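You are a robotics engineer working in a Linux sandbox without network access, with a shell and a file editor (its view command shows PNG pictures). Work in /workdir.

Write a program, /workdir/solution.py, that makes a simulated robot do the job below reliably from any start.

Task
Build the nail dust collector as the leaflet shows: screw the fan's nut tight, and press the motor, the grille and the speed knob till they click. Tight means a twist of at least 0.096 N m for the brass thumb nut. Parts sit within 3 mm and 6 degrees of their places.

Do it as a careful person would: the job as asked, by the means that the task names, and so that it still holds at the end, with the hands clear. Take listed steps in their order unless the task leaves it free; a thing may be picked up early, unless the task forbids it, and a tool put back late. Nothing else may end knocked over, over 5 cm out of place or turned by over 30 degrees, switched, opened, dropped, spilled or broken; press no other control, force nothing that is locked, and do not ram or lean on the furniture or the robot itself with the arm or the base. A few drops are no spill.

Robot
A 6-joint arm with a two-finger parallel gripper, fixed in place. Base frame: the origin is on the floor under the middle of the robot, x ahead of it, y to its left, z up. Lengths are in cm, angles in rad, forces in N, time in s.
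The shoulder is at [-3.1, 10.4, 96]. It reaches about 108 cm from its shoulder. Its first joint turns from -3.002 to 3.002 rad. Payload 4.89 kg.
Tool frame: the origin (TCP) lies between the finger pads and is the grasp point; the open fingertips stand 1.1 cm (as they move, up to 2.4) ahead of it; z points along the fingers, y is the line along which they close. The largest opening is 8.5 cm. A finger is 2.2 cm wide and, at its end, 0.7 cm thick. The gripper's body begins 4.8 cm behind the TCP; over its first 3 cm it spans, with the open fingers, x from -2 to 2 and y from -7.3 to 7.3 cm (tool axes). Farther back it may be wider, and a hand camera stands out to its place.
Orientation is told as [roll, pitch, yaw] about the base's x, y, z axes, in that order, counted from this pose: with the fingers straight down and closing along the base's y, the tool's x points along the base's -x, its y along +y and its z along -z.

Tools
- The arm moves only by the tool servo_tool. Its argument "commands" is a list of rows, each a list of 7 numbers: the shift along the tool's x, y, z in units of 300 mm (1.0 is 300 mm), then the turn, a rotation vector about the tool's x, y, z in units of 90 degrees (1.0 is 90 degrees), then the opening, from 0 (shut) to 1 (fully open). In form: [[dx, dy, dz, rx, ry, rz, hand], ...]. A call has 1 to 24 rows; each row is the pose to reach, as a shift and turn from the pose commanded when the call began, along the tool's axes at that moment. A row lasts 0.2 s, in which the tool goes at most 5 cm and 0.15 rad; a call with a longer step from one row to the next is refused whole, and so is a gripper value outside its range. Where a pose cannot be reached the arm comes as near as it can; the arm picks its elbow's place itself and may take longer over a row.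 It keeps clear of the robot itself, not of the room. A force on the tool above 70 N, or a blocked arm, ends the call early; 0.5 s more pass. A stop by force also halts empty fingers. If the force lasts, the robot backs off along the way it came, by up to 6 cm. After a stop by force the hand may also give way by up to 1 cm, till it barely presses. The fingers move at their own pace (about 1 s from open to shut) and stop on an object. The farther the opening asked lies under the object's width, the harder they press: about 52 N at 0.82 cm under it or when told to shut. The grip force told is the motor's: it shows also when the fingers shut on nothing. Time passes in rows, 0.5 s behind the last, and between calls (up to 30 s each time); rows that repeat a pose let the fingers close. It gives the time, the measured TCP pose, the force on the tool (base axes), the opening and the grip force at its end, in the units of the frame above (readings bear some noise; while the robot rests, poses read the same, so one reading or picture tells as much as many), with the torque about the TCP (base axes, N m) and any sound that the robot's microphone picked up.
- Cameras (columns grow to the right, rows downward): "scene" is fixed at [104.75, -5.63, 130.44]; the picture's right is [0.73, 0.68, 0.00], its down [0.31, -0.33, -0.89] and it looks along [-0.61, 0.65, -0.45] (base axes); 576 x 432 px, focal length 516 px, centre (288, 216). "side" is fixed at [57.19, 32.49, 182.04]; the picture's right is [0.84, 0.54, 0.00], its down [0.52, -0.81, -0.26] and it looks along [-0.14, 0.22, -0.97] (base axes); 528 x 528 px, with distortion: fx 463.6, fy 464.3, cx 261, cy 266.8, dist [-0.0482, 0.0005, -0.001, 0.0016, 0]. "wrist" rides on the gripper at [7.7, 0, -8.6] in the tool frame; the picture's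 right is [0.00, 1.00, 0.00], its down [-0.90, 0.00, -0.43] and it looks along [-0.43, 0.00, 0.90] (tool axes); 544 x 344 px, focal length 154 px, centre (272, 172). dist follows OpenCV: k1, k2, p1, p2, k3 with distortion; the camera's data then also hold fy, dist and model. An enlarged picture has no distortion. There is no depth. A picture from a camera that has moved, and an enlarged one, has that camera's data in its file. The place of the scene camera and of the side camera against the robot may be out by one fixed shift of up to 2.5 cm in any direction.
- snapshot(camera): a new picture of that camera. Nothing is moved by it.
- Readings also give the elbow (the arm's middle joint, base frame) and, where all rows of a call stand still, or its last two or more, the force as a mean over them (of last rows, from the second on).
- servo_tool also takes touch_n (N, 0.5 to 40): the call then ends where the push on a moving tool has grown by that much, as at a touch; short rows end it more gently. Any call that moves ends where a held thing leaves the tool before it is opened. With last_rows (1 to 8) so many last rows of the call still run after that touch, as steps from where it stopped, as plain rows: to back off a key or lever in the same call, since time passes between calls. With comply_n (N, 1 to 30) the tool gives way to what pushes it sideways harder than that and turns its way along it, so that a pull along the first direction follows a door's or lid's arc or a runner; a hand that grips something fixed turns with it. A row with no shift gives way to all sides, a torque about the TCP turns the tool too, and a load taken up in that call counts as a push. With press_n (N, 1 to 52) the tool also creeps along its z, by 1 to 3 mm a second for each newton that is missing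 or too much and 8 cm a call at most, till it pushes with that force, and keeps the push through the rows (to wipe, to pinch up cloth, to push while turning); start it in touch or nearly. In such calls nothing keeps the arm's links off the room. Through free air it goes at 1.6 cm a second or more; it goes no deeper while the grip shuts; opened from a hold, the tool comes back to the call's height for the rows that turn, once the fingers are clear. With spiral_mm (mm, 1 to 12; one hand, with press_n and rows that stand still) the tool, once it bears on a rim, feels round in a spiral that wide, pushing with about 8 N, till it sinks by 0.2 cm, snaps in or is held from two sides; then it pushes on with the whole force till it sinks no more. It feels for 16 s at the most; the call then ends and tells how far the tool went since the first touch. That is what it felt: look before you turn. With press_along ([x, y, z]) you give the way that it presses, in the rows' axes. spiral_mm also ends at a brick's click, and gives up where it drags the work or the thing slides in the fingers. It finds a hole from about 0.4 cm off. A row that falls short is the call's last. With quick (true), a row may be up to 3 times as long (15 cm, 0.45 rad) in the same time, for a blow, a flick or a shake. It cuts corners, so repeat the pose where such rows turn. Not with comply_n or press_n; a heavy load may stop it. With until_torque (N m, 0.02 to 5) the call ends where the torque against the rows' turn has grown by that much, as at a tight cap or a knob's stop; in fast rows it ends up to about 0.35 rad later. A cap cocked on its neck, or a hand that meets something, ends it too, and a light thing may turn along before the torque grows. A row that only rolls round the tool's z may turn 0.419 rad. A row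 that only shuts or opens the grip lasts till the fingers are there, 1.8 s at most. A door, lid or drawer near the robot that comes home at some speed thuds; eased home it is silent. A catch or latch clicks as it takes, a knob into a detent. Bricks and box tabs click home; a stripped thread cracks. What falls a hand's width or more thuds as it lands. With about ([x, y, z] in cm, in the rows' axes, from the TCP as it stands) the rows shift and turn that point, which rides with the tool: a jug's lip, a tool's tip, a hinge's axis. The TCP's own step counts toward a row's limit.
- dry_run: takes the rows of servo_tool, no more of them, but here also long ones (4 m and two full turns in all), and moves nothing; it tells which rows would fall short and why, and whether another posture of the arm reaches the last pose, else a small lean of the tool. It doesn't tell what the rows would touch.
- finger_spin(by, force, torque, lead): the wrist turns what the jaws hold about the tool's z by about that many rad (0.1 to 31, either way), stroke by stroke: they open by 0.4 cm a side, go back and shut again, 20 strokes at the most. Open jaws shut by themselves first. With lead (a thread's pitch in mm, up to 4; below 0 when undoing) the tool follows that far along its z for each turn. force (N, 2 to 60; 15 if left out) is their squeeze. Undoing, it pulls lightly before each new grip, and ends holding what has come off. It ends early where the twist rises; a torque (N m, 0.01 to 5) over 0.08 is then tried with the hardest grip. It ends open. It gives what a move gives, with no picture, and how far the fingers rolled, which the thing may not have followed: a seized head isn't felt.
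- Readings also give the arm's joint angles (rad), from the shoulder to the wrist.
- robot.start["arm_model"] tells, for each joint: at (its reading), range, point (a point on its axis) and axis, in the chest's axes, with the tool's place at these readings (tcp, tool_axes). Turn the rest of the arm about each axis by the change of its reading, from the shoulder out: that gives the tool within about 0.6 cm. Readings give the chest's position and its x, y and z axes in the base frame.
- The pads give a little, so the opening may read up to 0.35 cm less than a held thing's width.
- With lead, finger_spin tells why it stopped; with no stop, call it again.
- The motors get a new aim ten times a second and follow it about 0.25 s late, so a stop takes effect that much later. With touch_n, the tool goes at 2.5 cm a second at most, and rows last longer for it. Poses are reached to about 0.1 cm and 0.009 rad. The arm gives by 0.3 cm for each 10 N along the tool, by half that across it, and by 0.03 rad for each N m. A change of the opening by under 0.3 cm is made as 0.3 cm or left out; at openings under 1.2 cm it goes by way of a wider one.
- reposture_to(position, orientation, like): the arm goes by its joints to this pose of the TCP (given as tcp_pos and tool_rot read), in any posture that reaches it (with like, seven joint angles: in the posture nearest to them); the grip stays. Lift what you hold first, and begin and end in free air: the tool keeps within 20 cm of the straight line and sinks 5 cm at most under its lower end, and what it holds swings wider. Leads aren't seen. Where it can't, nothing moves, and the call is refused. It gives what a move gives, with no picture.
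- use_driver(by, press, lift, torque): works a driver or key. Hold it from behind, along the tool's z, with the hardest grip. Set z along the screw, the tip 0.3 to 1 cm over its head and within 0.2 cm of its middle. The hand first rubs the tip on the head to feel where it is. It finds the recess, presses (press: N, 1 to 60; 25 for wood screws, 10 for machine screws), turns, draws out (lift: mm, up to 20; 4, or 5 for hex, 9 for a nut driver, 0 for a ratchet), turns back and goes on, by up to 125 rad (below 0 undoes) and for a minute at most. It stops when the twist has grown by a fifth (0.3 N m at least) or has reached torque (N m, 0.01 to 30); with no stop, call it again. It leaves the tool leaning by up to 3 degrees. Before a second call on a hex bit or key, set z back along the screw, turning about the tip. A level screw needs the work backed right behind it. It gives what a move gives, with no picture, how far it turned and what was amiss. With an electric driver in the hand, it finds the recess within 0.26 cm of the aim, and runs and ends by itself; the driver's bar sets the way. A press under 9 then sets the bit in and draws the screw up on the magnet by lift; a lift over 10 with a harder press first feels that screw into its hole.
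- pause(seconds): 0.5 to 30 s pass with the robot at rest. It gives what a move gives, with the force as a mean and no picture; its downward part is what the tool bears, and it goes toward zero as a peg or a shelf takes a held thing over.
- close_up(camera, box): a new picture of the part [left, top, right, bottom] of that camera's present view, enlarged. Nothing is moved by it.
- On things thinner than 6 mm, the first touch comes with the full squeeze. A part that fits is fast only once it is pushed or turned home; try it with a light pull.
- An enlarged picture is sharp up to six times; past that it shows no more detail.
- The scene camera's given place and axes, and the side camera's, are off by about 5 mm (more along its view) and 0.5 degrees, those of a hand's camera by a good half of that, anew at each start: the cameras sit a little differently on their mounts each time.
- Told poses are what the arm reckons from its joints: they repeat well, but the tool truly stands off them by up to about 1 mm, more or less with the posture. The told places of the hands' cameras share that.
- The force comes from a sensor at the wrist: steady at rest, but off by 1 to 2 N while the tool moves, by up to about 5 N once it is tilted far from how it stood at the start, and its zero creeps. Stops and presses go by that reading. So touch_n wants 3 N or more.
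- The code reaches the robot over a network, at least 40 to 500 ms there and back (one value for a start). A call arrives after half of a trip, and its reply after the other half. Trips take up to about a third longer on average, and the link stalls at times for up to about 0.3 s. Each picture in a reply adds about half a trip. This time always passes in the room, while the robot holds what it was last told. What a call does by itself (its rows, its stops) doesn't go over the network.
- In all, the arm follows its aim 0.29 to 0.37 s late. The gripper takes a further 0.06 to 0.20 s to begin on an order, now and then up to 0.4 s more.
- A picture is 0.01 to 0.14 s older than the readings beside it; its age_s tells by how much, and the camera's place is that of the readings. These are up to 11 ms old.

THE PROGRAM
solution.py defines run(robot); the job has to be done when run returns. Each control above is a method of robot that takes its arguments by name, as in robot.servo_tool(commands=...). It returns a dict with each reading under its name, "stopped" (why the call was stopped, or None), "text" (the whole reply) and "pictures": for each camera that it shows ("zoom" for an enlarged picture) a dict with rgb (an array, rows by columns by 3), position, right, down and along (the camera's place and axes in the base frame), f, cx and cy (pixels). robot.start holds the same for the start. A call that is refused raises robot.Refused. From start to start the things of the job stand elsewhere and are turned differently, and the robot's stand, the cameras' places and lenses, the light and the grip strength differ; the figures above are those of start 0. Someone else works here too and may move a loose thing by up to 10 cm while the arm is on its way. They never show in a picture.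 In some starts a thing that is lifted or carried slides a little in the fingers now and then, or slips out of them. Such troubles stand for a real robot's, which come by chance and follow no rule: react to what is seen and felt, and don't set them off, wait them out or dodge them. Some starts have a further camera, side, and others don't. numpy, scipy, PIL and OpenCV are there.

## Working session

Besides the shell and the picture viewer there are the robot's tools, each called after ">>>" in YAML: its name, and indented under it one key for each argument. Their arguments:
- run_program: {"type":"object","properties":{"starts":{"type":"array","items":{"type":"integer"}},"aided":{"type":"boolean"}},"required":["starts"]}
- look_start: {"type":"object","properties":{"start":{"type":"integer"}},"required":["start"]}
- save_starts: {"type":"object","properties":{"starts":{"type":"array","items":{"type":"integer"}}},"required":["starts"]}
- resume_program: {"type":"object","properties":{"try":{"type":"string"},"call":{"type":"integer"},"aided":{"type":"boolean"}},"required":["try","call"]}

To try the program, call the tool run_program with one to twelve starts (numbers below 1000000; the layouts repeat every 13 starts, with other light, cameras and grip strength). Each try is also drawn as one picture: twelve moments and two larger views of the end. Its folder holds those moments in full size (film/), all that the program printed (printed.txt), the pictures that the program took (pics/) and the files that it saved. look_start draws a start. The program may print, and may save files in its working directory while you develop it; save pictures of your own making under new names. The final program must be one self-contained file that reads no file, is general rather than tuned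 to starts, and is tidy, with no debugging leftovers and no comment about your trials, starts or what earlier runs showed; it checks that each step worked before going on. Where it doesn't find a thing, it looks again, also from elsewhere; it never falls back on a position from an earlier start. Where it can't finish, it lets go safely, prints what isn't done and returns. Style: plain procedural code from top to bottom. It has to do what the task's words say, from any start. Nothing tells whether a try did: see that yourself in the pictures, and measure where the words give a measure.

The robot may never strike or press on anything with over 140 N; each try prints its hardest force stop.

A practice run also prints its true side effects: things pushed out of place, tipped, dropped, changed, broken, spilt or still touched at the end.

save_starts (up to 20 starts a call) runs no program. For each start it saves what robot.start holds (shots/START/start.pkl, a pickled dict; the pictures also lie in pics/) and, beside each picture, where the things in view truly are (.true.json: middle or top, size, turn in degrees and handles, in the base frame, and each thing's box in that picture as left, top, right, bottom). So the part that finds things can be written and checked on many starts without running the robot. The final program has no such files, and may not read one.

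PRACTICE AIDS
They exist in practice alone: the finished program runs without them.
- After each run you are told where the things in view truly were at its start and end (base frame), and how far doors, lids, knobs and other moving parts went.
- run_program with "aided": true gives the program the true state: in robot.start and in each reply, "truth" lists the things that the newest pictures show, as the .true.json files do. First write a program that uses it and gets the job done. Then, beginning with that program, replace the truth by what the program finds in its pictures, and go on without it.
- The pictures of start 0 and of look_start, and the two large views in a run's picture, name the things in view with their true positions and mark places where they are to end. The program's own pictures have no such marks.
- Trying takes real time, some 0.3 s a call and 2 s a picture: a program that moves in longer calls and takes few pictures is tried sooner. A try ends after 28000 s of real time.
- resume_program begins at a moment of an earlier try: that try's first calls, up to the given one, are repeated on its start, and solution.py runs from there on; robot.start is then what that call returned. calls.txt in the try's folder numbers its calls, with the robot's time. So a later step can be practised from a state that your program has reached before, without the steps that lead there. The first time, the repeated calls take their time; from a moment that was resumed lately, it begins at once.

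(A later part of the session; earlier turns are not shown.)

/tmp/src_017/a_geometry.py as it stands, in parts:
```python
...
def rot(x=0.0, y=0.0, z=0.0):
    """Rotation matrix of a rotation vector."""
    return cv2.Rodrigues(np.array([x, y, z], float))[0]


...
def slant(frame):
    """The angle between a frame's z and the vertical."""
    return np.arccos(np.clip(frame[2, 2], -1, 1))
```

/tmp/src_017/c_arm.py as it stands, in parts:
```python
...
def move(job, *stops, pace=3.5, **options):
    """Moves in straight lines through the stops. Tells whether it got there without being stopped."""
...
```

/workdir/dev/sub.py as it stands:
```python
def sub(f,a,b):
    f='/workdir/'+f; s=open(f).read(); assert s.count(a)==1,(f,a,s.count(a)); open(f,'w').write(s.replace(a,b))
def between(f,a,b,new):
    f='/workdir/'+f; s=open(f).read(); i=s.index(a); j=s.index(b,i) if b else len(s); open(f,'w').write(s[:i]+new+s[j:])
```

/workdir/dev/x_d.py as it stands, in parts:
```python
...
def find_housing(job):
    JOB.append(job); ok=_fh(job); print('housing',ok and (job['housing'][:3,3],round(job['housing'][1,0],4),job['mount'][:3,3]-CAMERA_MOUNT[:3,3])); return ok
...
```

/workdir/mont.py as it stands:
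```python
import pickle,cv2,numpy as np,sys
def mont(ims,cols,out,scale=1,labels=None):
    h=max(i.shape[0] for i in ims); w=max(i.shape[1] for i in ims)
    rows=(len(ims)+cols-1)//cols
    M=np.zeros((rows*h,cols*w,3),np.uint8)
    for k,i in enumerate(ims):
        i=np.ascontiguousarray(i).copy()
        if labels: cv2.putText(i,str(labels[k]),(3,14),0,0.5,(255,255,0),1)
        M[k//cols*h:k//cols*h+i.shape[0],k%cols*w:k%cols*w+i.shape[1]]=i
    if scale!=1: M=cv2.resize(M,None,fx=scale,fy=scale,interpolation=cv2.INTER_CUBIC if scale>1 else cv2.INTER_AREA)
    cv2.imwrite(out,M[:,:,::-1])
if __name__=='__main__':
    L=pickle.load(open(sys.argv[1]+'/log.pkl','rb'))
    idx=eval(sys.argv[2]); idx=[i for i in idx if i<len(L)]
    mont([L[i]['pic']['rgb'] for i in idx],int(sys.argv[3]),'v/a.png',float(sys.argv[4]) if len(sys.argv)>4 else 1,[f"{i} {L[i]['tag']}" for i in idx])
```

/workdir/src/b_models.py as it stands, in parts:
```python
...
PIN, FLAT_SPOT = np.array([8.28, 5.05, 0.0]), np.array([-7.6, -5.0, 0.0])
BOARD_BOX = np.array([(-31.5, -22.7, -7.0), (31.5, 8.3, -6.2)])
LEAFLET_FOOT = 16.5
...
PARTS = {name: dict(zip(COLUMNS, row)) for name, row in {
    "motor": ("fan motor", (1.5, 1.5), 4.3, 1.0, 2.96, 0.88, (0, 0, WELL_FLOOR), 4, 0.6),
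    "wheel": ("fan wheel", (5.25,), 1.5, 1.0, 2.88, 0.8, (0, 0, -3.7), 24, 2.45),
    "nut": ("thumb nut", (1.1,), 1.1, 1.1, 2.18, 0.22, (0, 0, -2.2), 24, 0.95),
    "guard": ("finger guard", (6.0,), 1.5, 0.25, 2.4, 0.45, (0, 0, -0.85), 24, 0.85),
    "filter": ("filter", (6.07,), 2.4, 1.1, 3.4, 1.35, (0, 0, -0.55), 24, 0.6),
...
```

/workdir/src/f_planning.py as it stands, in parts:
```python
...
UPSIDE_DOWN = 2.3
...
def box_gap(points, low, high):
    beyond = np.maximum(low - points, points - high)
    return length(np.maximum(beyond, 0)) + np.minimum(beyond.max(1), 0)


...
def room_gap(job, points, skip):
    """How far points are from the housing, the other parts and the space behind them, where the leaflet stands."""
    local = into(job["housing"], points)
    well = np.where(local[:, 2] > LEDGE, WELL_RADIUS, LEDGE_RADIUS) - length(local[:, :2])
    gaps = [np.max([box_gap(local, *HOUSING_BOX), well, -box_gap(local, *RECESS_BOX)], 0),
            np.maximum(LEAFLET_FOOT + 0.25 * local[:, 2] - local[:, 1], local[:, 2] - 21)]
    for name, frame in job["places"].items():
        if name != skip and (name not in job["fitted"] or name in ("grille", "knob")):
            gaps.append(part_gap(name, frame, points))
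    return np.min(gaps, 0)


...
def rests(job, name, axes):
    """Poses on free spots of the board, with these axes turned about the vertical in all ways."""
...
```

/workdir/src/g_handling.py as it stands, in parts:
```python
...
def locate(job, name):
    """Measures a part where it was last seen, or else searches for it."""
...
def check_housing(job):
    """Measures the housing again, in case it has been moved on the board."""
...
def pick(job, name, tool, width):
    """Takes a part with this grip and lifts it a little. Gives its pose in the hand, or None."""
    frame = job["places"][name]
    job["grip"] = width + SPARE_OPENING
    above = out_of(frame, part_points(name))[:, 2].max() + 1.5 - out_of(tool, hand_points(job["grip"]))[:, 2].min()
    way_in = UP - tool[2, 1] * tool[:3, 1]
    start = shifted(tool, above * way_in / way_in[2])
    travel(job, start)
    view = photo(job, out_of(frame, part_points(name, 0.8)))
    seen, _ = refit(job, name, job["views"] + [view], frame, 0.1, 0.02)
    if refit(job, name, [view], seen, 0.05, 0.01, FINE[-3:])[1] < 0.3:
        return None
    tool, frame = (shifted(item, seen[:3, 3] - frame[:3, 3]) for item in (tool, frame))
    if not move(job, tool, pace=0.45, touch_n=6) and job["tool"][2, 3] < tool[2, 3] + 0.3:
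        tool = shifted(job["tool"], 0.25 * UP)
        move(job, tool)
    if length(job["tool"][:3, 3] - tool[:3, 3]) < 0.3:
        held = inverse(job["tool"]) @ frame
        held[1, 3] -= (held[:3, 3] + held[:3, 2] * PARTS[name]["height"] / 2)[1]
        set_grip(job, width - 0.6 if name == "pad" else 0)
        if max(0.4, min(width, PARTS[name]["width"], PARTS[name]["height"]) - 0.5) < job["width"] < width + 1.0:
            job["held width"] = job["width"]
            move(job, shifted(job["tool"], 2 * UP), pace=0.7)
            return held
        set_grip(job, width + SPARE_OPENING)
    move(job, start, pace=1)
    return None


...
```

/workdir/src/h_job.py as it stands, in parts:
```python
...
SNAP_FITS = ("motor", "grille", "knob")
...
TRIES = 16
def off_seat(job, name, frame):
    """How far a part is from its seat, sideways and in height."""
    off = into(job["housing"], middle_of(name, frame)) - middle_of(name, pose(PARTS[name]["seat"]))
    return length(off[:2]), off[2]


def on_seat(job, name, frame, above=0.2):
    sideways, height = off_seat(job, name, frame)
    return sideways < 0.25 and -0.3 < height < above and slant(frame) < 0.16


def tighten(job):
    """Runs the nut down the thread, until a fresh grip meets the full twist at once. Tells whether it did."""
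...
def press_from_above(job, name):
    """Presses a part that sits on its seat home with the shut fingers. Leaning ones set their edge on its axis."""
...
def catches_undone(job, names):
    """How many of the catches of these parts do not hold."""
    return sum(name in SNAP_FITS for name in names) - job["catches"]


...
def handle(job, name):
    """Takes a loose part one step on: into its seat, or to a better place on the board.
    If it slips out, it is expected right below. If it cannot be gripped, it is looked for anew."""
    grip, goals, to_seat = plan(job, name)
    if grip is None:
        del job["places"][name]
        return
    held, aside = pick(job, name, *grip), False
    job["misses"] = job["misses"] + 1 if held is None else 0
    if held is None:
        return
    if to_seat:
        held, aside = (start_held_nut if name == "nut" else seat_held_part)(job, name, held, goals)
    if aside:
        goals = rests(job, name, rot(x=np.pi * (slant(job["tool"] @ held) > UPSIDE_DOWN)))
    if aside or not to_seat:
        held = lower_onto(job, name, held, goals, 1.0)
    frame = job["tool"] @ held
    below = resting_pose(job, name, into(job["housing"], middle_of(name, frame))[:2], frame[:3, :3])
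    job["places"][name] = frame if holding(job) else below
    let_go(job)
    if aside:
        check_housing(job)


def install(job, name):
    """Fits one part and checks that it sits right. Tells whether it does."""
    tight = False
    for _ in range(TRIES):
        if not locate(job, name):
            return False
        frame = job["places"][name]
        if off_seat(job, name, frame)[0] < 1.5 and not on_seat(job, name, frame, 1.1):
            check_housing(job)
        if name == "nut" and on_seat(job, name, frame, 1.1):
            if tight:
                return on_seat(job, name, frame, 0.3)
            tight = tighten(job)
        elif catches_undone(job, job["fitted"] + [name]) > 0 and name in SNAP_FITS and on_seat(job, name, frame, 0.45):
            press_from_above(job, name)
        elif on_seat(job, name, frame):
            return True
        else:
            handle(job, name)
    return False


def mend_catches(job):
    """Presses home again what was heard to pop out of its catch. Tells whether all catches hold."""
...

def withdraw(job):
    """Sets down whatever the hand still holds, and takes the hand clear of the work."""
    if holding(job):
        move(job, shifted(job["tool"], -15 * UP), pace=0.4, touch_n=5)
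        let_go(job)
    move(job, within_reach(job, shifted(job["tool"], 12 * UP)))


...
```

```bash
cd /workdir && python3 - <<'E'
exec(open('dev/sub.py').read())
f='src/h_job.py'
between(f,'def install','def withdraw','''def mend_catches(job, names):
    """Presses on these parts, the last one first, until all their catches hold. The guard bars the way to the motor."""
    for name in reversed(names):
        if name in SNAP_FITS and catches_undone(job, names) > 0 and (name != "motor" or "guard" not in names):
            press_from_above(job, name)


def install(job, name):
    """Fits one part and checks that it sits right and that all catches so far hold. Tells whether they do."""
    names, tight = job["fitted"] + [name], False
    for attempt in range(TRIES):
        if not locate(job, name):
            return False
        frame = job["places"][name]
        if off_seat(job, name, frame)[0] < 1.5 and not on_seat(job, name, frame, 1.1):
            check_housing(job)
        caught = catches_undone(job, names) <= 0
        if name == "nut" and not tight and on_seat(job, name, frame, 1.1):
            tight = tighten(job)
        elif caught and on_seat(job, name, frame, 0.3 if tight else 0.2):
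            return True
        elif not caught and on_seat(job, name, frame, 0.45) and (tight or attempt % 4 < 3):
            mend_catches(job, names)
        elif tight:
            return False
        else:
            handle(job, name)
    return False


def build(job):
    if find_housing(job):
        for name in PARTS:
            if not install(job, name):
                return
            job["fitted"].append(name)


''')
sub(f,'''        goals = rests(job, name, rot(x=np.pi * (slant(job["tool"] @ held) > UPSIDE_DOWN)))
''','''        goals = rests(job, name, rot(x=np.pi * (slant(job["tool"] @ held) > UPSIDE_DOWN))) or [job["places"][name]]
''')
f='src/g_handling.py'
sub(f,'''    if not move(job, tool, pace=0.45, touch_n=6) and job["tool"][2, 3] < tool[2, 3] + 0.3:
''','''    short_by = 0.3 + 0.4 * min(job["misses"], 2)
    if not move(job, tool, pace=0.45, touch_n=6) and job["tool"][2, 3] < tool[2, 3] + short_by:
''')
f='src/f_planning.py'
sub(f,'''            np.maximum(LEAFLET_FOOT + 0.25 * local[:, 2] - local[:, 1], local[:, 2] - 21)]
''','''            np.maximum(LEAFLET_FOOT + 0.25 * local[:, 2] - local[:, 1], local[:, 2] - 21),
            box_gap(local, *PIN_BOX)]
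''')
f='src/b_models.py'
sub(f,'''BOARD_BOX =''','''PIN_BOX = PIN + np.array([(-0.3, -0.3, 0), (0.3, 0.3, 1)])
BOARD_BOX =''')
E
grep -l "refused" runs/01[3-9]*/dev.txt runs/02*/dev.txt; ./b.sh; cat /tmp/t4.py | head -30; time OMP_NUM_THREADS=1 python3 /tmp/t4.py | cut -c1-200
```

```text
exec(open('/workdir/dev/off.py').read()); exec(open('/workdir/dev/truth.py').read())
import time
for st in range(13):
    job=truth_job(st); line=[]; t=time.time()
    for name in PARTS:
        for k in range(4):
            F=job['places'][name]; g,goals,final=plan(job,name)
            if g is None: line.append(name+' NONE'); break
            held=inverse(g[0])@F; G,c=best_goal(job,name,held,g[1],goals); T=G@inverse(held)
            line.append(f"{name if k==0 else ''}{'' if final else '*'}:{np.degrees(np.arccos(-g[0][2,2])):.0f}/{posture(job,g[0])['roll']:.1f}"+('' if final else f">{np.round(into(job['housing'],G[:3,3])[:2])}{np.degrees(np.arccos(-T[2,2])):.0f}/{posture(job,T)['roll']:.1f}"))
            job['places'][name]=G
            if final: job['fitted'].append(name); break
    print(st,' '.join(line),round(time.time()-t,1))
0 motor:0/-0.9 wheel:0/0.1 nut:0/-0.6 guard:28/-0.2 filter:0/0.0 grille:0/-0.1 knob:7/-2.4 pad:0/0.3 0.4
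1 motor*:34/0.5>[  8. -20.]57/0.7 :0/-0.0 wheel:0/-0.1 nut:0/-0.8 guard:34/-0.3 filter:0/-0.1 grille:7/-0.0 knob:14/1.2 pad:0/0.9 0.5
2 motor*:16/0.1>[-25.  -3.]17/2.2 *:29/-1.2>[  2. -20.]61/0.4 :0/-0.2 wheel:9/1.1 nut:0/-1.2 guard:0/-0.0 filter:0/0.0 grille:7/0.5 knob:0/0.0 pad:0/1.2 2.0
3 motor*:34/-1.4>[ 10. -17.]34/0.4 *:29/-1.1>[-18. -16.]61/-0.2 :0/0.7 wheel:0/-0.0 nut:0/-1.0 guard:0/-0.1 filter:0/-0.1 grille:0/0.0 knob:0/0.7 pad:0/0.8 2.0
4 motor*:18/-0.0>[-24.  -9.]18/-1.9 *:29/1.4>[-26. -12.]61/-0.4 :0/-0.1 wheel:0/-0.0 nut:0/-0.1 guard:28/0.0 filter:0/-0.0 grille:6/0.6 knob:7/-1.1 pad:0/0.9 1.9
5 motor*:33/0.2>[-21. -15.]34/2.3 *:29/-1.4>[-20. -16.]61/-0.2 :0/0.1 wheel:9/1.0 nut:0/0.1 guard:7/-0.1 filter:7/-0.2 grille:6/0.3 knob:0/0.3 pad:0/1.0 1.9
6 motor*:30/-1.4>[-18. -14.]61/-0.2 :0/0.1 wheel:0/-0.1 nut:39/-1.2 guard:7/-0.1 filter:0/0.0 grille:0/0.1 knob:0/-0.1 pad:0/0.4 0.6
7 motor*:13/0.0>[-25.  -7.]0/0.1 *:33/0.1>[-28. -10.]57/0.3 :0/-0.1 wheel:0/0.1 nut:0/0.5 guard:28/-0.1 filter:0/-0.1 grille:2/0.3 knob:14/0.8 pad:7/0.9 1.9
8 motor*:1/-0.4>[-24. -11.]0/-2.0 *:29/1.3>[-20. -16.]61/-0.5 :0/-0.3 wheel:0/0.1 nut:28/-0.8 guard:28/-0.1 filter:0/-0.1 grille:7/-1.0 knob:21/-0.3 pad:0/0.8 1.8
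9 motor*:18/1.0>[-29.  -5.]17/2.0 *:33/-1.2>[-28.  -6.]57/0.5 :0/0.0 wheel:0/0.0 nut:0/0.1 guard:41/-0.3 filter:0/0.1 grille:0/-0.0 knob:0/-0.6 pad:0/1.4 1.6
10 motor:0/-0.4 wheel:0/0.0 nut:0/0.2 guard:28/-0.2 filter:0/-0.1 grille:7/-0.1 knob:7/0.5 pad*:18/0.5>[-24. -15.]18/0.2 :0/0.4 0.7
11 motor*:16/0.1>[-23.  -5.]17/-0.0 *:33/-0.0>[-28.  -2.]57/0.6 :0/0.1 wheel:0/-0.1 nut:37/-1.3 guard:28/-0.1 filter:0/0.3 grille:0/-0.0 knob:7/0.7 pad:0/0.1 1.6
12 motor*:1/-0.0>[ 16. -17.]0/2.0 *:33/-1.3>[-20. -10.]57/-0.6 :0/-0.1 wheel:0/0.1 nut:0/0.3 guard:14/-0.0 filter:0/-0.1 grille:6/0.3 knob:0/-1.0 pad:0/0.6 1.9
real	0m19.191s
user	0m19.097s
sys	0m0.070s
```

```bash
cd /workdir; cat ev.sh
```

```text
#!/bin/bash
# unusual events of a batch of runs
for d in $(ls -d /workdir/runs/$1_start* | sort -V); do echo "== ${d##*/} $(head -1 $d/dev.txt | sed 's/array//g; s/np.float64//' | cut -c9-60) snaps: $(grep 'heard: snap' $d/dev.txt | grep -o 'F=\[[^]]*\]' | tr -d '\n' | tr -s ' ')"
grep -v "spin tips\|heard: snap\|^housing\|^END\|^\[23\] survey" $d/dev.txt | sed "s/array//; s/'err', //; s/; the commanded pose is now the measured one//" | grep -i "false\|fail\|lost\|spiral_mm': 3} \[\|survey\|stopped\|heard\|Not done\|error\|None" | grep -v "spiral_mm': 3} e=" | cut -c1-${2:-150} | head -${3:-12}; done
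```

>>> run_program:
  starts: [53,54,55,56,57,58,59,60,61,62,63,64]
  aided: true

```text
start 53: the program ran to its end; ended at 572 s after 239 calls; force stops 0; side effects: none; picture: runs/025_start53/film.png
truly, at the start (base frame, cm): fan wheel middle [14.7, 65.4, 75.5], turned -13.0 degrees; finger guard middle [64.4, 84.1, 75.5], turned -112.0 degrees; pleated filter middle [22.9, 84.5, 76.0], turned -1.0 degrees; wrist pad middle [35.5, 62.3, 76.0], turned 3.0 degrees; fan motor middle [26.7, 71.8, 76.3], turned -145.0 degrees; brass thumb nut middle [55.3, 64.6, 75.3], turned 149.0 degrees; top grille middle [70.6, 64.9, 75.9], turned 98.0 degrees; speed knob middle [55.1, 69.8, 75.7], turned -155.0 degrees
truly, at the end (base frame, cm): fan wheel middle [42.1, 80.8, 78.1], turned -28.0 degrees; finger guard middle [42.0, 80.7, 80.8], turned -113.0 degrees; pleated filter middle [42.0, 80.7, 81.6], turned -1.0 degrees; wrist pad middle [42.0, 71.3, 81.5], turned 0.0 degrees; fan motor middle [42.0, 80.7, 77.6], turned 1.0 degrees; brass thumb nut middle [42.0, 80.7, 79.4], turned 121.0 degrees; top grille middle [42.0, 80.7, 82.1], turned 112.0 degrees; speed knob middle [50.2, 85.7, 82.0], turned 105.0 degrees; dust collector housing middle [42.0, 78.4, 78.4], turned 0.0 degrees; brown parts board middle [42.0, 73.5, 74.4], turned 0.0 degrees; dust collector leaflet middle [46.7, 106.0, 87.3], turned 2.0 degrees
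The dust collector is built. 238

start 54: the program ran to its end; ended at 493 s after 161 calls; force stops 0; side effects: none; picture: runs/025_start54/film.png
truly, at the start (base frame, cm): fan wheel middle [15.5, 46.2, 75.6], turned -55.0 degrees; finger guard middle [68.2, 63.4, 75.5], turned -66.0 degrees; pleated filter middle [16.3, 64.4, 76.0], turned -172.0 degrees; wrist pad middle [33.1, 40.3, 76.0], turned -36.0 degrees; fan motor middle [30.7, 52.7, 76.3], turned 46.0 degrees; brass thumb nut middle [58.2, 45.3, 75.3], turned 160.0 degrees; top grille middle [74.6, 42.5, 75.9], turned 10.0 degrees; speed knob middle [57.4, 41.1, 75.7], turned 161.0 degrees; dust collector housing middle [47.0, 58.4, 78.4], turned 0.0 degrees; brown parts board middle [47.0, 53.5, 74.4], turned 0.0 degrees
truly, at the end (base frame, cm): fan wheel middle [15.5, 46.2, 75.6], turned -55.0 degrees; finger guard middle [68.2, 63.4, 75.5], turned -66.0 degrees; pleated filter middle [16.3, 64.4, 76.0], turned -172.0 degrees; wrist pad middle [33.1, 40.3, 76.0], turned -36.0 degrees; fan motor middle [47.5, 51.4, 82.4], turned -7.0 degrees; brass thumb nut middle [58.2, 45.3, 75.3], turned 160.0 degrees; top grille middle [74.6, 42.5, 75.9], turned 10.0 degrees; speed knob middle [57.4, 41.1, 75.7], turned 161.0 degrees; dust collector housing middle [47.0, 58.4, 78.4], turned 0.0 degrees; brown parts board middle [47.0, 53.5, 74.4], turned 0.0 degrees; dust collector leaflet middle [52.1, 88.0, 87.3], turned 1.0 degrees
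Not done: fan motor, fan wheel, thumb nut, finger guard, filter, grille, speed knob, wrist pad. 160

start 55: the program ran to its end; ended at 678 s after 251 calls; force stops 0; side effects: none; picture: runs/025_start55/film.png
truly, at the start (base frame, cm): fan wheel middle [13.0, 51.6, 75.5], turned -6.0 degrees; finger guard middle [66.0, 66.5, 75.5], turned 0.0 degrees; pleated filter middle [13.7, 67.5, 76.0], turned 120.0 degrees; wrist pad middle [35.5, 47.3, 76.0], turned 3.0 degrees; fan motor middle [29.1, 61.9, 76.3], turned 63.0 degrees; brass thumb nut middle [44.5, 41.6, 74.5], turned 1.0 degrees; top grille middle [65.8, 50.7, 75.9], turned 0.0 degrees; speed knob middle [56.8, 58.0, 75.7], turned 0.0 degrees; dust collector housing middle [42.0, 63.4, 78.4], turned 0.0 degrees; brown parts board middle [42.0, 58.5, 74.4], turned 0.0 degrees
truly, at the end (base frame, cm): fan wheel middle [42.1, 65.7, 78.1], turned -22.0 degrees; finger guard middle [42.0, 65.6, 80.8], turned 0.0 degrees; pleated filter middle [42.0, 65.7, 81.6], turned 90.0 degrees; wrist pad middle [42.0, 56.3, 81.5], turned 0.0 degrees; fan motor middle [42.0, 65.6, 77.6], turned 89.0 degrees; brass thumb nut middle [42.0, 65.6, 79.4], turned -44.0 degrees; top grille middle [42.0, 65.6, 82.1], turned 15.0 degrees; speed knob middle [50.2, 70.6, 82.0], turned 45.0 degrees; dust collector housing middle [42.0, 63.3, 78.4], turned 0.0 degrees; brown parts board middle [42.0, 58.5, 74.4], turned 0.0 degrees; dust collector leaflet middle [55.3, 87.4, 87.3], turned 5.0 degrees
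The dust collector is built. 250

start 56: the program ran to its end; ended at 833 s after 319 calls; force stops 0; side effects: none; picture: runs/025_start56/film.png
truly, at the start (base frame, cm): fan wheel middle [16.7, 54.5, 75.5], turned 67.0 degrees; finger guard middle [66.5, 79.7, 75.5], turned 0.0 degrees; pleated filter middle [20.9, 79.7, 76.0], turned 160.0 degrees; wrist pad middle [35.5, 57.3, 76.0], turned 3.0 degrees; fan motor middle [48.6, 60.6, 76.3], turned 40.0 degrees; brass thumb nut middle [54.1, 54.1, 75.3], turned -121.0 degrees; top grille middle [71.0, 57.9, 75.8], turned 165.0 degrees; speed knob middle [55.7, 61.4, 75.7], turned 161.0 degrees; brown parts board middle [42.0, 68.5, 74.4], turned 0.0 degrees; dust collector housing middle [42.0, 73.4, 78.4], turned 0.0 degrees
truly, at the end (base frame, cm): fan wheel middle [41.9, 75.7, 78.1], turned 66.0 degrees; finger guard middle [42.0, 75.7, 80.8], turned 15.0 degrees; pleated filter middle [42.0, 75.7, 81.6], turned 146.0 degrees; wrist pad middle [42.0, 66.4, 81.5], turned 0.0 degrees; fan motor middle [42.0, 75.7, 77.6], turned 91.0 degrees; brass thumb nut middle [42.0, 75.7, 79.4], turned -106.0 degrees; top grille middle [42.0, 75.7, 82.1], turned -105.0 degrees; speed knob middle [50.2, 80.7, 82.0], turned -120.0 degrees; dust collector housing middle [42.0, 73.4, 78.4], turned 0.0 degrees; brown parts board middle [42.0, 68.5, 74.4], turned 0.0 degrees; dust collector leaflet middle [43.4, 101.0, 87.3], turned -4.0 degrees
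The dust collector is built. 318

start 57: the program ran to its end; ended at 638 s after 249 calls; force stops 0; side effects: none; picture: runs/025_start57/film.png
truly, at the start (base frame, cm): fan wheel middle [15.3, 50.6, 75.5], turned -156.0 degrees; finger guard middle [71.0, 66.5, 75.5], turned 0.0 degrees; pleated filter middle [17.9, 74.9, 75.9], turned 101.0 degrees; wrist pad middle [40.1, 43.2, 76.0], turned -24.0 degrees; fan motor middle [32.6, 62.3, 76.3], turned 44.0 degrees; brass thumb nut middle [62.0, 43.5, 75.3], turned 54.0 degrees; top grille middle [76.3, 47.6, 75.8], turned 67.0 degrees; speed knob middle [62.8, 52.4, 75.7], turned 14.0 degrees; brown parts board middle [47.0, 58.5, 74.4], turned 0.0 degrees
truly, at the end (base frame, cm): fan wheel middle [47.2, 65.6, 78.1], turned -111.0 degrees; finger guard middle [47.0, 65.7, 80.8], turned 0.0 degrees; pleated filter middle [47.0, 65.7, 81.6], turned 56.0 degrees; wrist pad middle [47.0, 56.4, 81.5], turned 0.0 degrees; fan motor middle [47.0, 65.7, 77.6], turned 89.0 degrees; brass thumb nut middle [47.0, 65.7, 79.4], turned 72.0 degrees; top grille middle [47.0, 65.7, 82.1], turned 141.0 degrees; speed knob middle [55.2, 70.7, 82.0], turned 45.0 degrees; dust collector housing middle [47.0, 63.4, 78.4], turned 0.0 degrees; brown parts board middle [47.0, 58.5, 74.4], turned 0.0 degrees; dust collector leaflet middle [49.3, 93.4, 87.3], turned -12.0 degrees
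The dust collector is built. 248

start 58: the program ran to its end; ended at 772 s after 268 calls; force stops 0; side effects: none; picture: runs/025_start58/film.png
truly, at the start (base frame, cm): fan wheel middle [18.8, 45.5, 75.5], turned 50.0 degrees; finger guard middle [71.0, 66.5, 75.5], turned 0.0 degrees; pleated filter middle [22.6, 69.9, 76.0], turned 80.0 degrees; wrist pad middle [35.8, 46.0, 76.0], turned -157.0 degrees; fan motor middle [58.2, 48.0, 76.3], turned -79.0 degrees; brass thumb nut middle [57.0, 42.5, 75.1], turned 143.0 degrees; top grille middle [75.7, 48.7, 75.9], turned -38.0 degrees; speed knob middle [50.8, 46.2, 75.7], turned 115.0 degrees
truly, at the end (base frame, cm): fan wheel middle [46.9, 65.8, 78.1], turned 35.0 degrees; finger guard middle [47.0, 65.7, 80.8], turned 0.0 degrees; pleated filter middle [47.0, 65.7, 81.6], turned 65.0 degrees; wrist pad middle [47.0, 56.4, 81.5], turned -180.0 degrees; fan motor middle [47.0, 65.7, 77.6], turned 89.0 degrees; brass thumb nut middle [47.0, 65.7, 79.4], turned 90.0 degrees; top grille middle [47.0, 65.7, 82.1], turned 15.0 degrees; speed knob middle [55.2, 70.7, 82.0], turned 120.0 degrees; dust collector housing middle [47.0, 63.4, 78.4], turned 0.0 degrees; brown parts board middle [47.0, 58.5, 74.4], turned 0.0 degrees; dust collector leaflet middle [56.0, 91.6, 87.3], turned 3.0 degrees
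The dust collector is built. 267

start 59: the program ran to its end; ended at 697 s after 248 calls; force stops 0; side effects: none; picture: runs/025_start59/film.png
truly, at the start (base frame, cm): fan wheel middle [24.2, 54.7, 75.5], turned 54.0 degrees; finger guard middle [71.0, 76.5, 75.5], turned 0.0 degrees; pleated filter middle [23.6, 79.3, 76.0], turned -150.0 degrees; wrist pad middle [43.1, 58.6, 76.0], turned 171.0 degrees; fan motor middle [54.6, 52.2, 75.6], turned -144.0 degrees; brass thumb nut middle [61.9, 60.5, 75.3], turned -7.0 degrees; top grille middle [75.3, 56.2, 75.8], turned 163.0 degrees; speed knob middle [61.8, 68.0, 75.7], turned 0.0 degrees
truly, at the end (base frame, cm): fan wheel middle [46.9, 75.7, 78.1], turned 39.0 degrees; finger guard middle [47.1, 75.7, 80.8], turned 15.0 degrees; pleated filter middle [47.1, 75.7, 81.6], turned 180.0 degrees; wrist pad middle [47.0, 66.3, 81.5], turned 180.0 degrees; fan motor middle [47.0, 75.7, 77.6], turned 91.0 degrees; brass thumb nut middle [47.0, 75.7, 79.4], turned 45.0 degrees; top grille middle [47.0, 75.7, 82.1], turned -106.0 degrees; speed knob middle [55.3, 80.7, 82.0], turned 61.0 degrees; dust collector housing middle [47.0, 73.4, 78.4], turned 0.0 degrees; brown parts board middle [47.0, 68.5, 74.4], turned 0.0 degrees; dust collector leaflet middle [53.7, 101.5, 87.3], turned 4.0 degrees
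The dust collector is built. 247

start 60: the program ran to its end; ended at 691 s after 249 calls; force stops 0; side effects: none; picture: runs/025_start60/film.png
truly, at the start (base frame, cm): fan wheel middle [15.8, 54.5, 75.5], turned 45.0 degrees; finger guard middle [76.2, 73.5, 75.5], turned 16.0 degrees; pleated filter middle [20.9, 78.8, 76.0], turned -89.0 degrees; wrist pad middle [40.5, 57.3, 76.0], turned 3.0 degrees; fan motor middle [57.1, 54.9, 76.3], turned 59.0 degrees; brass thumb nut middle [38.4, 52.2, 75.0], turned 26.0 degrees; top grille middle [73.7, 56.3, 75.9], turned -66.0 degrees; speed knob middle [51.0, 60.4, 75.7], turned 150.0 degrees
truly, at the end (base frame, cm): fan wheel middle [46.9, 75.8, 78.1], turned 45.0 degrees; finger guard middle [47.0, 75.7, 80.8], turned 31.0 degrees; pleated filter middle [47.0, 75.7, 81.6], turned -119.0 degrees; wrist pad middle [47.0, 66.4, 81.5], turned 0.0 degrees; fan motor middle [47.0, 75.7, 77.6], turned 89.0 degrees; brass thumb nut middle [47.0, 75.7, 79.4], turned -1.0 degrees; top grille middle [47.0, 75.7, 82.1], turned 38.0 degrees; speed knob middle [55.2, 80.7, 82.0], turned 150.0 degrees; dust collector housing middle [47.0, 73.4, 78.4], turned 0.0 degrees; brown parts board middle [47.0, 68.5, 74.4], turned 0.0 degrees; dust collector leaflet middle [54.1, 101.5, 87.3], turned 7.0 degrees
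The dust collector is built. 248

start 61: the program ran to its end; ended at 614 s after 249 calls; force stops 0; side effects: none; picture: runs/025_start61/film.png
truly, at the start (base frame, cm): fan wheel middle [27.9, 48.0, 75.5], turned -87.0 degrees; finger guard middle [82.9, 71.1, 75.5], turned -93.0 degrees; pleated filter middle [32.3, 68.4, 76.0], turned -38.0 degrees; wrist pad middle [42.2, 45.2, 76.0], turned -48.0 degrees; fan motor middle [66.3, 62.7, 76.3], turned -23.0 degrees; brass thumb nut middle [64.8, 44.7, 75.3], turned 113.0 degrees; top grille middle [81.8, 49.0, 75.9], turned 115.0 degrees; speed knob middle [52.2, 47.6, 75.7], turned 11.0 degrees
truly, at the end (base frame, cm): fan wheel middle [52.2, 65.7, 78.1], turned -87.0 degrees; finger guard middle [52.0, 65.7, 80.8], turned -122.0 degrees; pleated filter middle [52.0, 65.7, 81.6], turned -53.0 degrees; wrist pad middle [51.9, 56.4, 81.5], turned 0.0 degrees; fan motor middle [52.0, 65.7, 77.6], turned 1.0 degrees; brass thumb nut middle [52.0, 65.7, 79.4], turned 137.0 degrees; top grille middle [52.0, 65.7, 82.1], turned 133.0 degrees; speed knob middle [60.2, 70.7, 82.0], turned 0.0 degrees; dust collector housing middle [52.0, 63.4, 78.4], turned 0.0 degrees; brown parts board middle [52.0, 58.5, 74.4], turned 0.0 degrees; dust collector leaflet middle [49.9, 91.2, 87.3], turned -9.0 degrees
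The dust collector is built. 248

start 62: the program ran to its end; ended at 606 s after 233 calls; force stops 0; side effects: none; picture: runs/025_start62/film.png
truly, at the start (base frame, cm): fan wheel middle [27.6, 47.4, 75.5], turned -147.0 degrees; finger guard middle [81.0, 66.5, 75.5], turned 0.0 degrees; pleated filter middle [30.8, 72.5, 76.0], turned -85.0 degrees; wrist pad middle [52.8, 49.2, 76.0], turned -179.0 degrees; fan motor middle [65.6, 40.5, 76.1], turned -72.0 degrees; brass thumb nut middle [42.6, 46.8, 75.3], turned 70.0 degrees; top grille middle [84.1, 49.4, 75.9], turned 118.0 degrees; speed knob middle [72.7, 50.5, 75.7], turned -90.0 degrees; brown parts board middle [57.0, 58.5, 74.4], turned 0.0 degrees; dust collector housing middle [57.0, 63.4, 78.4], turned 0.0 degrees
truly, at the end (base frame, cm): fan wheel middle [57.1, 65.5, 78.1], turned -148.0 degrees; finger guard middle [57.1, 65.7, 80.8], turned 0.0 degrees; pleated filter middle [57.1, 65.6, 81.6], turned -100.0 degrees; wrist pad middle [57.0, 56.3, 81.5], turned 180.0 degrees; fan motor middle [57.0, 65.6, 77.6], turned -91.0 degrees; brass thumb nut middle [57.0, 65.6, 79.4], turned 87.0 degrees; top grille middle [57.0, 65.6, 82.1], turned 134.0 degrees; speed knob middle [65.2, 70.6, 82.0], turned -45.0 degrees; dust collector housing middle [57.0, 63.3, 78.4], turned 0.0 degrees; brown parts board middle [57.0, 58.5, 74.4], turned 0.0 degrees; dust collector leaflet middle [66.2, 90.3, 87.3], turned -11.0 degrees
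The dust collector is built. 232

start 63: the program ran to its end; ended at 635 s after 263 calls; force stops 0; side effects: none; picture: runs/025_start63/film.png
truly, at the start (base frame, cm): fan wheel middle [25.5, 52.4, 75.5], turned 60.0 degrees; finger guard middle [76.0, 71.5, 75.5], turned 0.0 degrees; pleated filter middle [33.1, 75.1, 76.0], turned 16.0 degrees; wrist pad middle [43.7, 51.7, 76.0], turned 39.0 degrees; fan motor middle [65.1, 56.3, 76.3], turned -154.0 degrees; brass thumb nut middle [63.0, 47.5, 75.1], turned -159.0 degrees; top grille middle [75.8, 55.7, 75.9], turned 0.0 degrees; speed knob middle [66.8, 63.0, 75.7], turned 0.0 degrees
truly, at the end (base frame, cm): fan wheel middle [51.9, 70.8, 78.1], turned 44.0 degrees; finger guard middle [52.0, 70.7, 80.8], turned 0.0 degrees; pleated filter middle [52.1, 70.7, 81.6], turned 16.0 degrees; wrist pad middle [52.0, 61.4, 81.5], turned 0.0 degrees; fan motor middle [52.0, 70.7, 77.6], turned 89.0 degrees; brass thumb nut middle [52.0, 70.7, 79.4], turned 167.0 degrees; top grille middle [52.0, 70.7, 82.1], turned 15.0 degrees; speed knob middle [60.2, 75.7, 82.0], turned 59.0 degrees; dust collector housing middle [52.0, 68.4, 78.4], turned 0.0 degrees; brown parts board middle [52.0, 63.5, 74.4], turned 0.0 degrees; dust collector leaflet middle [60.1, 96.1, 87.3], turned -4.0 degrees
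The dust collector is built. 262

start 64: the program ran to its end; ended at 616 s after 247 calls; force stops 0; side effects: none; picture: runs/025_start64/film.png
truly, at the start (base frame, cm): fan wheel middle [18.4, 44.4, 75.5], turned 53.0 degrees; finger guard middle [76.8, 63.7, 75.5], turned 94.0 degrees; pleated filter middle [16.4, 65.6, 76.0], turned -1.0 degrees; wrist pad middle [40.5, 42.3, 76.0], turned 3.0 degrees; fan motor middle [52.4, 36.6, 75.5], turned 26.0 degrees; brass thumb nut middle [28.4, 44.1, 75.3], turned 103.0 degrees; top grille middle [76.8, 42.8, 75.8], turned 48.0 degrees; speed knob middle [54.8, 44.0, 75.7], turned 45.0 degrees; wrist cushion middle [-20.3, 55.9, 75.9], turned 2.0 degrees
truly, at the end (base frame, cm): fan wheel middle [46.9, 60.8, 78.1], turned 38.0 degrees; finger guard middle [47.0, 60.7, 80.8], turned 93.0 degrees; pleated filter middle [47.0, 60.7, 81.6], turned -31.0 degrees; wrist pad middle [47.0, 51.4, 81.5], turned 0.0 degrees; fan motor middle [47.0, 60.7, 77.6], turned 89.0 degrees; brass thumb nut middle [47.0, 60.7, 79.4], turned 126.0 degrees; top grille middle [47.0, 60.7, 82.1], turned 123.0 degrees; speed knob middle [55.2, 65.7, 82.0], turned 0.0 degrees; dust collector housing middle [47.0, 58.4, 78.4], turned 0.0 degrees; brown parts board middle [47.0, 53.5, 74.4], turned 0.0 degrees; dust collector leaflet middle [48.9, 86.5, 87.3], turned 11.0 degrees
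The dust collector is built. 246
```

```bash
cd /workdir; ./ev.sh 025 170 14; grep -v "^ *\[[0-9]*\] servo" runs/025_start54/dev.txt | cut -c1-170 | head -70
```

```text
== 025_start53 (([42.038, 80.694, 80.947]), (0.0027), ([ 0.198, -0. snaps: F=[-1. 2.3 15.5]F=[-1. 2. 28.8]F=[ 1.2 2.6 30.2]
  [192] pick FAILED preq 0.00 w 3.37
== 025_start54 (([47.027, 60.678, 80.977]), (0.0026), ([-0.192,  0. snaps: 
    [67] servo10  e=[ 0.09 -1.3   0.03] a=0.003 F=[-0.5 -0.5 -0.3] w=0.0 stopped in row 9: the held thing left the tool
  [67] touch LOST [ 0.08 -1.3   3.33] F [-0.5 -0.5 -0.3]
[72] motor look False q0.28 at [-0.3  -0.39 -3.93] slant 2.42 (([ 0.62,  8.59, -6.96]), 0)
[78] survey3 motor #0 [27.55  4.68 -4.78] 1.72
[82] motor look False q0.24 at [25.14  5.56 -6.8 ] slant 0.20 (([24.27, 14.71, -6.12]), 0)
[82] survey3 motor #1 [26.01  0.86 -6.42] 0.04
[86] motor look False q0.26 at [25.26  0.92 -5.69] slant 0.17 (([24.41, 10.23, -5.  ]), 0)
[86] survey3 motor #2 [3.47 9.35 3.8 ] 2.34
[90] motor look False q0.23 at [ 4.09  7.69 -3.6 ] slant 0.72 (([ 4.97, 16.62, -3.4 ]), 0)
[90] survey3 motor #3 [6.8  9.93 3.24] 2.31
[94] motor look False q0.19 at [ 6.37  8.69 -0.99] slant 0.27 (([ 6.43, 17.87, -0.34]), 0)
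[94] survey3 motor #4 [1.87 5.01 1.72] 2.04
[99] motor look False q0.24 at [-0.39  6.29 -1.38] slant 0.13 (([-0.87, 15.29, -0.67]), 0)
[107] motor look False q0.18 at [4.   0.77 2.03] slant 1.48 (([ 5.65, 10.36,  0.81]), 0)
== 025_start55 (([42.026, 65.642, 80.947]), (-0.003), ([ 0.004,  0. snaps: F=[-2.6 0.8 31.1]F=[-3.3 0.1 46.9]F=[-0.5 0.2 16.5]
  [153] press 7 {'spiral_mm': 3} [-0.08 -0.13 -0.75] F [-1.1 -1.6  5.5]
== 025_start56 (([42.024, 75.693, 80.987]), (-0.0064), ([ 0.187, -0 snaps: F=[-1.9 -3.5 31.8]F=[-1.5 1. 28.6]F=[-2.2 1.5 31.3]
    [50] servo18  e=[-2.63 -0.12  0.33] a=1.133 F=[-0.1 -1.   0.1] w=0.0 stopped in row 7: the held thing left the tool
  [50] touch LOST [-25.51  -9.1   -1.33] F [-0.1 -1.   0.1]
[55] motor look False q0.16 at [-30.47 -10.78  -4.35] slant 0.15 (([-0.91,  1.65,  2.76]), 116)
[61] survey3 motor #0 [-27.42 -13.12  -3.93] 2.06
    [88] servo21  e=[ 4.26 -0.51  0.41] a=1.241 F=[ 0.1 -0.4  0.7] w=0.0 stopped in row 8: the held thing left the tool
  [88] touch LOST [-18.96 -10.74  -1.09] F [ 0.1 -0.4  0.7]
    [291] servo8  e=[-0.01 -0.08 -0.02] a=0.005 F=[-1.  -0.9  0. ] w=2.79 stopped in row 8: the held thing left the tool
  [291] touch LOST [-0.02 -9.4   3.26] F [-1.  -0.9  0. ]
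== 025_start57 (([47.002, 65.752, 81.017]), (-0.0021), ([-0.175,  0 snaps: F=[ 0.4 0.2 31.8]F=[-0.3 2. 47.4]F=[-1.3 0.6 16.4]
== 025_start58 (([46.998, 65.721, 80.977]), (0.0005), ([ 0.332,  0. snaps: F=[-2. -1.8 31.9]F=[-0.6 -0.4 29.6]F=[-1.2 -1. 28.9]
    [172] servo15  e=[ 8.05 -4.76 -0.01] a=0.075 F=[-0.3 -1.   0.2] w=0.0 stopped in row 11: the held thing left the tool
  [172] touch LOST [ 8.05 -4.78  3.29] F [-0.3 -1.   0.2]
[177] grille look False q0.30 at [13.32 -5.01 -1.04] slant 0.73 (([-1.15,  3.78,  1.65]), 32)
[183] survey3 grille #0 [15.14 -8.07  0.23] 0.12
    [196] servo4  e=[-0.01  0.01  0.03] a=0.000 F=[-1.2 -0.2 -1.6] w=0.63 stopped in row 4: the held thing left the tool
  [196] touch LOST [14.57 -8.38 -0.71] F [-1.2 -0.2 -1.6]
== 025_start59 (([47.049, 75.677, 80.987]), (-0.0064), ([ 0.062,  0 snaps: F=[-0.1 1. 29.4]F=[-1.9 2.9 30. ]F=[-1. 3.7 15.2]
  [71] press 7 {'spiral_mm': 3} [-0.01  0.01 -5.44] F [-0.4 -0.4  6.3]
== 025_start60 (([47.056, 75.669, 80.977]), (-0.0056), ([ 0.084, -0 snaps: F=[-1.4 -0.8 31. ]F=[ 0.4 2.5 45.6]F=[ 0.1 0.3 14.6]
== 025_start61 (([52.015, 65.694, 80.937]), (-0.0026), ([ 0.035,  0 snaps: F=[-1.1 -0.2 32. ]F=[-3.4 0.5 30.2]F=[-1.5 -0.8 31.9]
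== 025_start62 (([57.008, 65.685, 80.997]), (-0.0098), ([-0.141, -0 snaps: F=[-0. 0.9 31.4]F=[-1.4 3. 46.6]F=[-0.3 5.3 30.8]
== 025_start63 (([52.009, 70.764, 81.007]), (-0.0014), ([ 0.079, -0 snaps: F=[-0.5 0.9 31. ]F=[-1.3 1.4 29.8]F=[-0.2 1.2 15.7]
  [207] pick FAILED preq 0.04 w 3.28
[211] knob look False q0.07 at [13.35 -7.26 -4.45] slant 2.10 (([-1.49,  6.15,  0.38]), 0)
[217] survey3 knob #0 [ 15.31 -14.01  -6.18] 0.09
== 025_start64 (([47.108, 60.655, 80.957]), (-0.0045), ([ 0.058,  0 snaps: F=[-1.6 -0.5 31.8]F=[-2.8 0.3 29.9]F=[-2.7 1.2 16.6]
housing (array([47.027, 60.678, 80.977]), np.float64(0.0026), array([-0.192,  0.066, -0.191]))
[23] survey3 motor #0 [-17.84  -9.59  -4.56] 1.62
[27] motor look True q0.79 at [-17.8   -9.49  -4.74] slant 1.59 ('err', array([ 0.04,  0.  , -0.1 ]), 91)
  plan lean 1 roll 0.1 w 2.96 REST
  [32] pick ok preq 0.77 w 2.92
  [36] hand q0.72 [-0.1  -0.    0.09] [-0.001  0.     0.004]
  [38] touch  [  0.16 -16.98  -4.78] F [0.  0.1 0.3]
[44] motor look True q0.75 at [  0.19 -16.89  -4.7 ] slant 1.59 ('err', array([ 0.06,  0.03, -0.06]), 91)
  plan lean 30 roll -1.2 w 2.96 REST
  [49] pick ok preq 0.76 w 2.92
  [53] hand q0.80 [-0.06  0.    0.02] [-0.002 -0.     0.001]
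  [55] touch  [  1.57 -19.51  -6.23] F [-0.8 -0.4  0. ]
[61] motor look True q0.76 at [  1.61 -19.53  -6.19] slant 0.00 ('err', array([-0.01,  0.06,  0.04]), 0)
  plan lean 0 roll -0.2 w 2.96 final
  [66] pick ok preq 0.80 w 2.92
  [67] touch LOST [ 0.08 -1.3   3.33] F [-0.5 -0.5 -0.3]
[72] motor look False q0.28 at [-0.3  -0.39 -3.93] slant 2.42 ('err', array([ 0.62,  8.59, -6.96]), 0)
[78] survey3 motor #0 [27.55  4.68 -4.78] 1.72
[82] motor look False q0.24 at [25.14  5.56 -6.8 ] slant 0.20 ('err', array([24.27, 14.71, -6.12]), 0)
[82] survey3 motor #1 [26.01  0.86 -6.42] 0.04
[86] motor look False q0.26 at [25.26  0.92 -5.69] slant 0.17 ('err', array([24.41, 10.23, -5.  ]), 0)
[86] survey3 motor #2 [3.47 9.35 3.8 ] 2.34
[90] motor look False q0.23 at [ 4.09  7.69 -3.6 ] slant 0.72 ('err', array([ 4.97, 16.62, -3.4 ]), 0)
[90] survey3 motor #3 [6.8  9.93 3.24] 2.31
[94] motor look False q0.19 at [ 6.37  8.69 -0.99] slant 0.27 ('err', array([ 6.43, 17.87, -0.34]), 0)
[94] survey3 motor #4 [1.87 5.01 1.72] 2.04
[99] motor look False q0.24 at [-0.39  6.29 -1.38] slant 0.13 ('err', array([-0.87, 15.29, -0.67]), 0)
[103] comb motor [0. 0.] [(array([5.13, 2.06, 1.89]), np.float64(2.35)), (array([ 6.7 , -0.1 ,  0.32]), np.float64(1.82))]
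[107] motor look False q0.18 at [4.   0.77 2.03] slant 1.48 ('err', array([ 5.65, 10.36,  0.81]), 0)
[111] motor look False q0.11 at [ 6.23  3.12 -0.07] slant 0.15 ('err', array([ 6.  , 12.22,  0.63]), 0)
[121] survey5 motor #0 [ 31.58 -21.93  -4.7 ] 1.52
[126] motor look False q0.30 at [ 29.89 -20.83  -5.32] slant 0.56 ('err', array([ 28.41, -11.9 ,  -4.92]), 0)
[126] survey5 motor #1 [ 11.28 -19.86  -4.8 ] 1.62
[130] motor look False q0.17 at [ 11.12 -20.62  -5.56] slant 1.61 ('err', array([10.6 , -9.16, -7.06]), 0)
[130] survey5 motor #2 [24.45 -1.42 -6.23] 0.05
[134] motor look False q0.26 at [24.44 -0.58 -6.89] slant 0.11 ('err', array([23.95,  8.53, -6.18]), 0)
[134] survey5 motor #3 [ 6.75  5.86 -0.43] 2.26
[139] motor look False q0.18 at [7.59 5.86 1.61] slant 1.62 ('err', array([ 9.  , 16.17,  0.08]), 0)
[139] survey5 motor #4 [-0.57  5.22  1.24] 0.52
[143] motor look False q0.15 at [-0.6   4.78  0.72] slant 1.78 ('err', array([ 0.46, 12.62, -1.15]), 0)
[143] survey5 motor #5 [-9.16  5.29 -1.04] 1.96
[147] motor look False q0.18 at [-10.49   7.17  -7.6 ] slant 0.37 ('err', array([-11.11,  15.65,  -7.02]), 0)
[151] comb motor [ 0. -1.] [(array([ 7.33, -3.22,  4.04]), np.float64(2.09)), (array([3.3 , 2.65, 3.98]), np.float64(1.84))]
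[155] motor look False q0.14 at [ 7.42 -2.42 -2.  ] slant 0.54 ('err', array([ 5.84,  6.85, -1.58]), 0)
[159] motor look False q0.26 at [5.6  1.27 0.6 ] slant 1.82 ('err', array([ 3.07, 10.18, -1.35]), 0)
Not done: fan motor, fan wheel, thumb nut, finger guard, filter, grille, speed knob, wrist pad.
END [47.0, 58.4, 78.4]0.0 motor[ 0.5  -9.28  1.4 ]0 wheel[-31.5  -14.48  -5.4 ]9 nut[ 11.2  -15.38  -5.7 ]0 guard[21.2   2.72 -5.5 ]0 filter[-30.7    3.72  -5.  ]0 grille
```

```bash
cd /workdir && cat dev/show.py dev/off.py; python3 dev/show.py 025_start54 "(phase=='survey' and n>70 and n<80) or n in (70,72)"
```

```text
# usage: show.py RUN "filter expr on v,i" [cols] [scale]
exec(open('/workdir/dev/off.py').read())
V,E=load(sys.argv[1]); job={'mount':E['mount'],'housing':E['H']}
W=[(i,v) for i,v in enumerate(V) if eval(sys.argv[2],{'i':i,'name':v.get('name'),'phase':v.get('phase'),'n':v['n']})][:12]
mont([overlay(job,v,MODELS[v['name']],v['F']) if 'F' in v else v['rgb'] for i,v in W],int(sys.argv[3]) if len(sys.argv)>3 else 3,'/workdir/v/a.png',float(sys.argv[4]) if len(sys.argv)>4 else 1,[f"{i} [{v['n']}] {v.get('tag','')}" for i,v in W])
# offline helpers
import pickle,sys,glob
sys.path.insert(0,'/workdir')
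src=''.join(open(f).read() for f in sorted(glob.glob('/workdir/src/*.py')))+open('/workdir/dev/tap.py').read()
exec(compile(src,'src','exec'))
from mont import mont
def load(run):
    L=pickle.load(open(f'/workdir/runs/{run}/log.pkl','rb'))
    for v in L['views']: v['colours']=colours(v['rgb'])
    return L['views'],L['extra']
```

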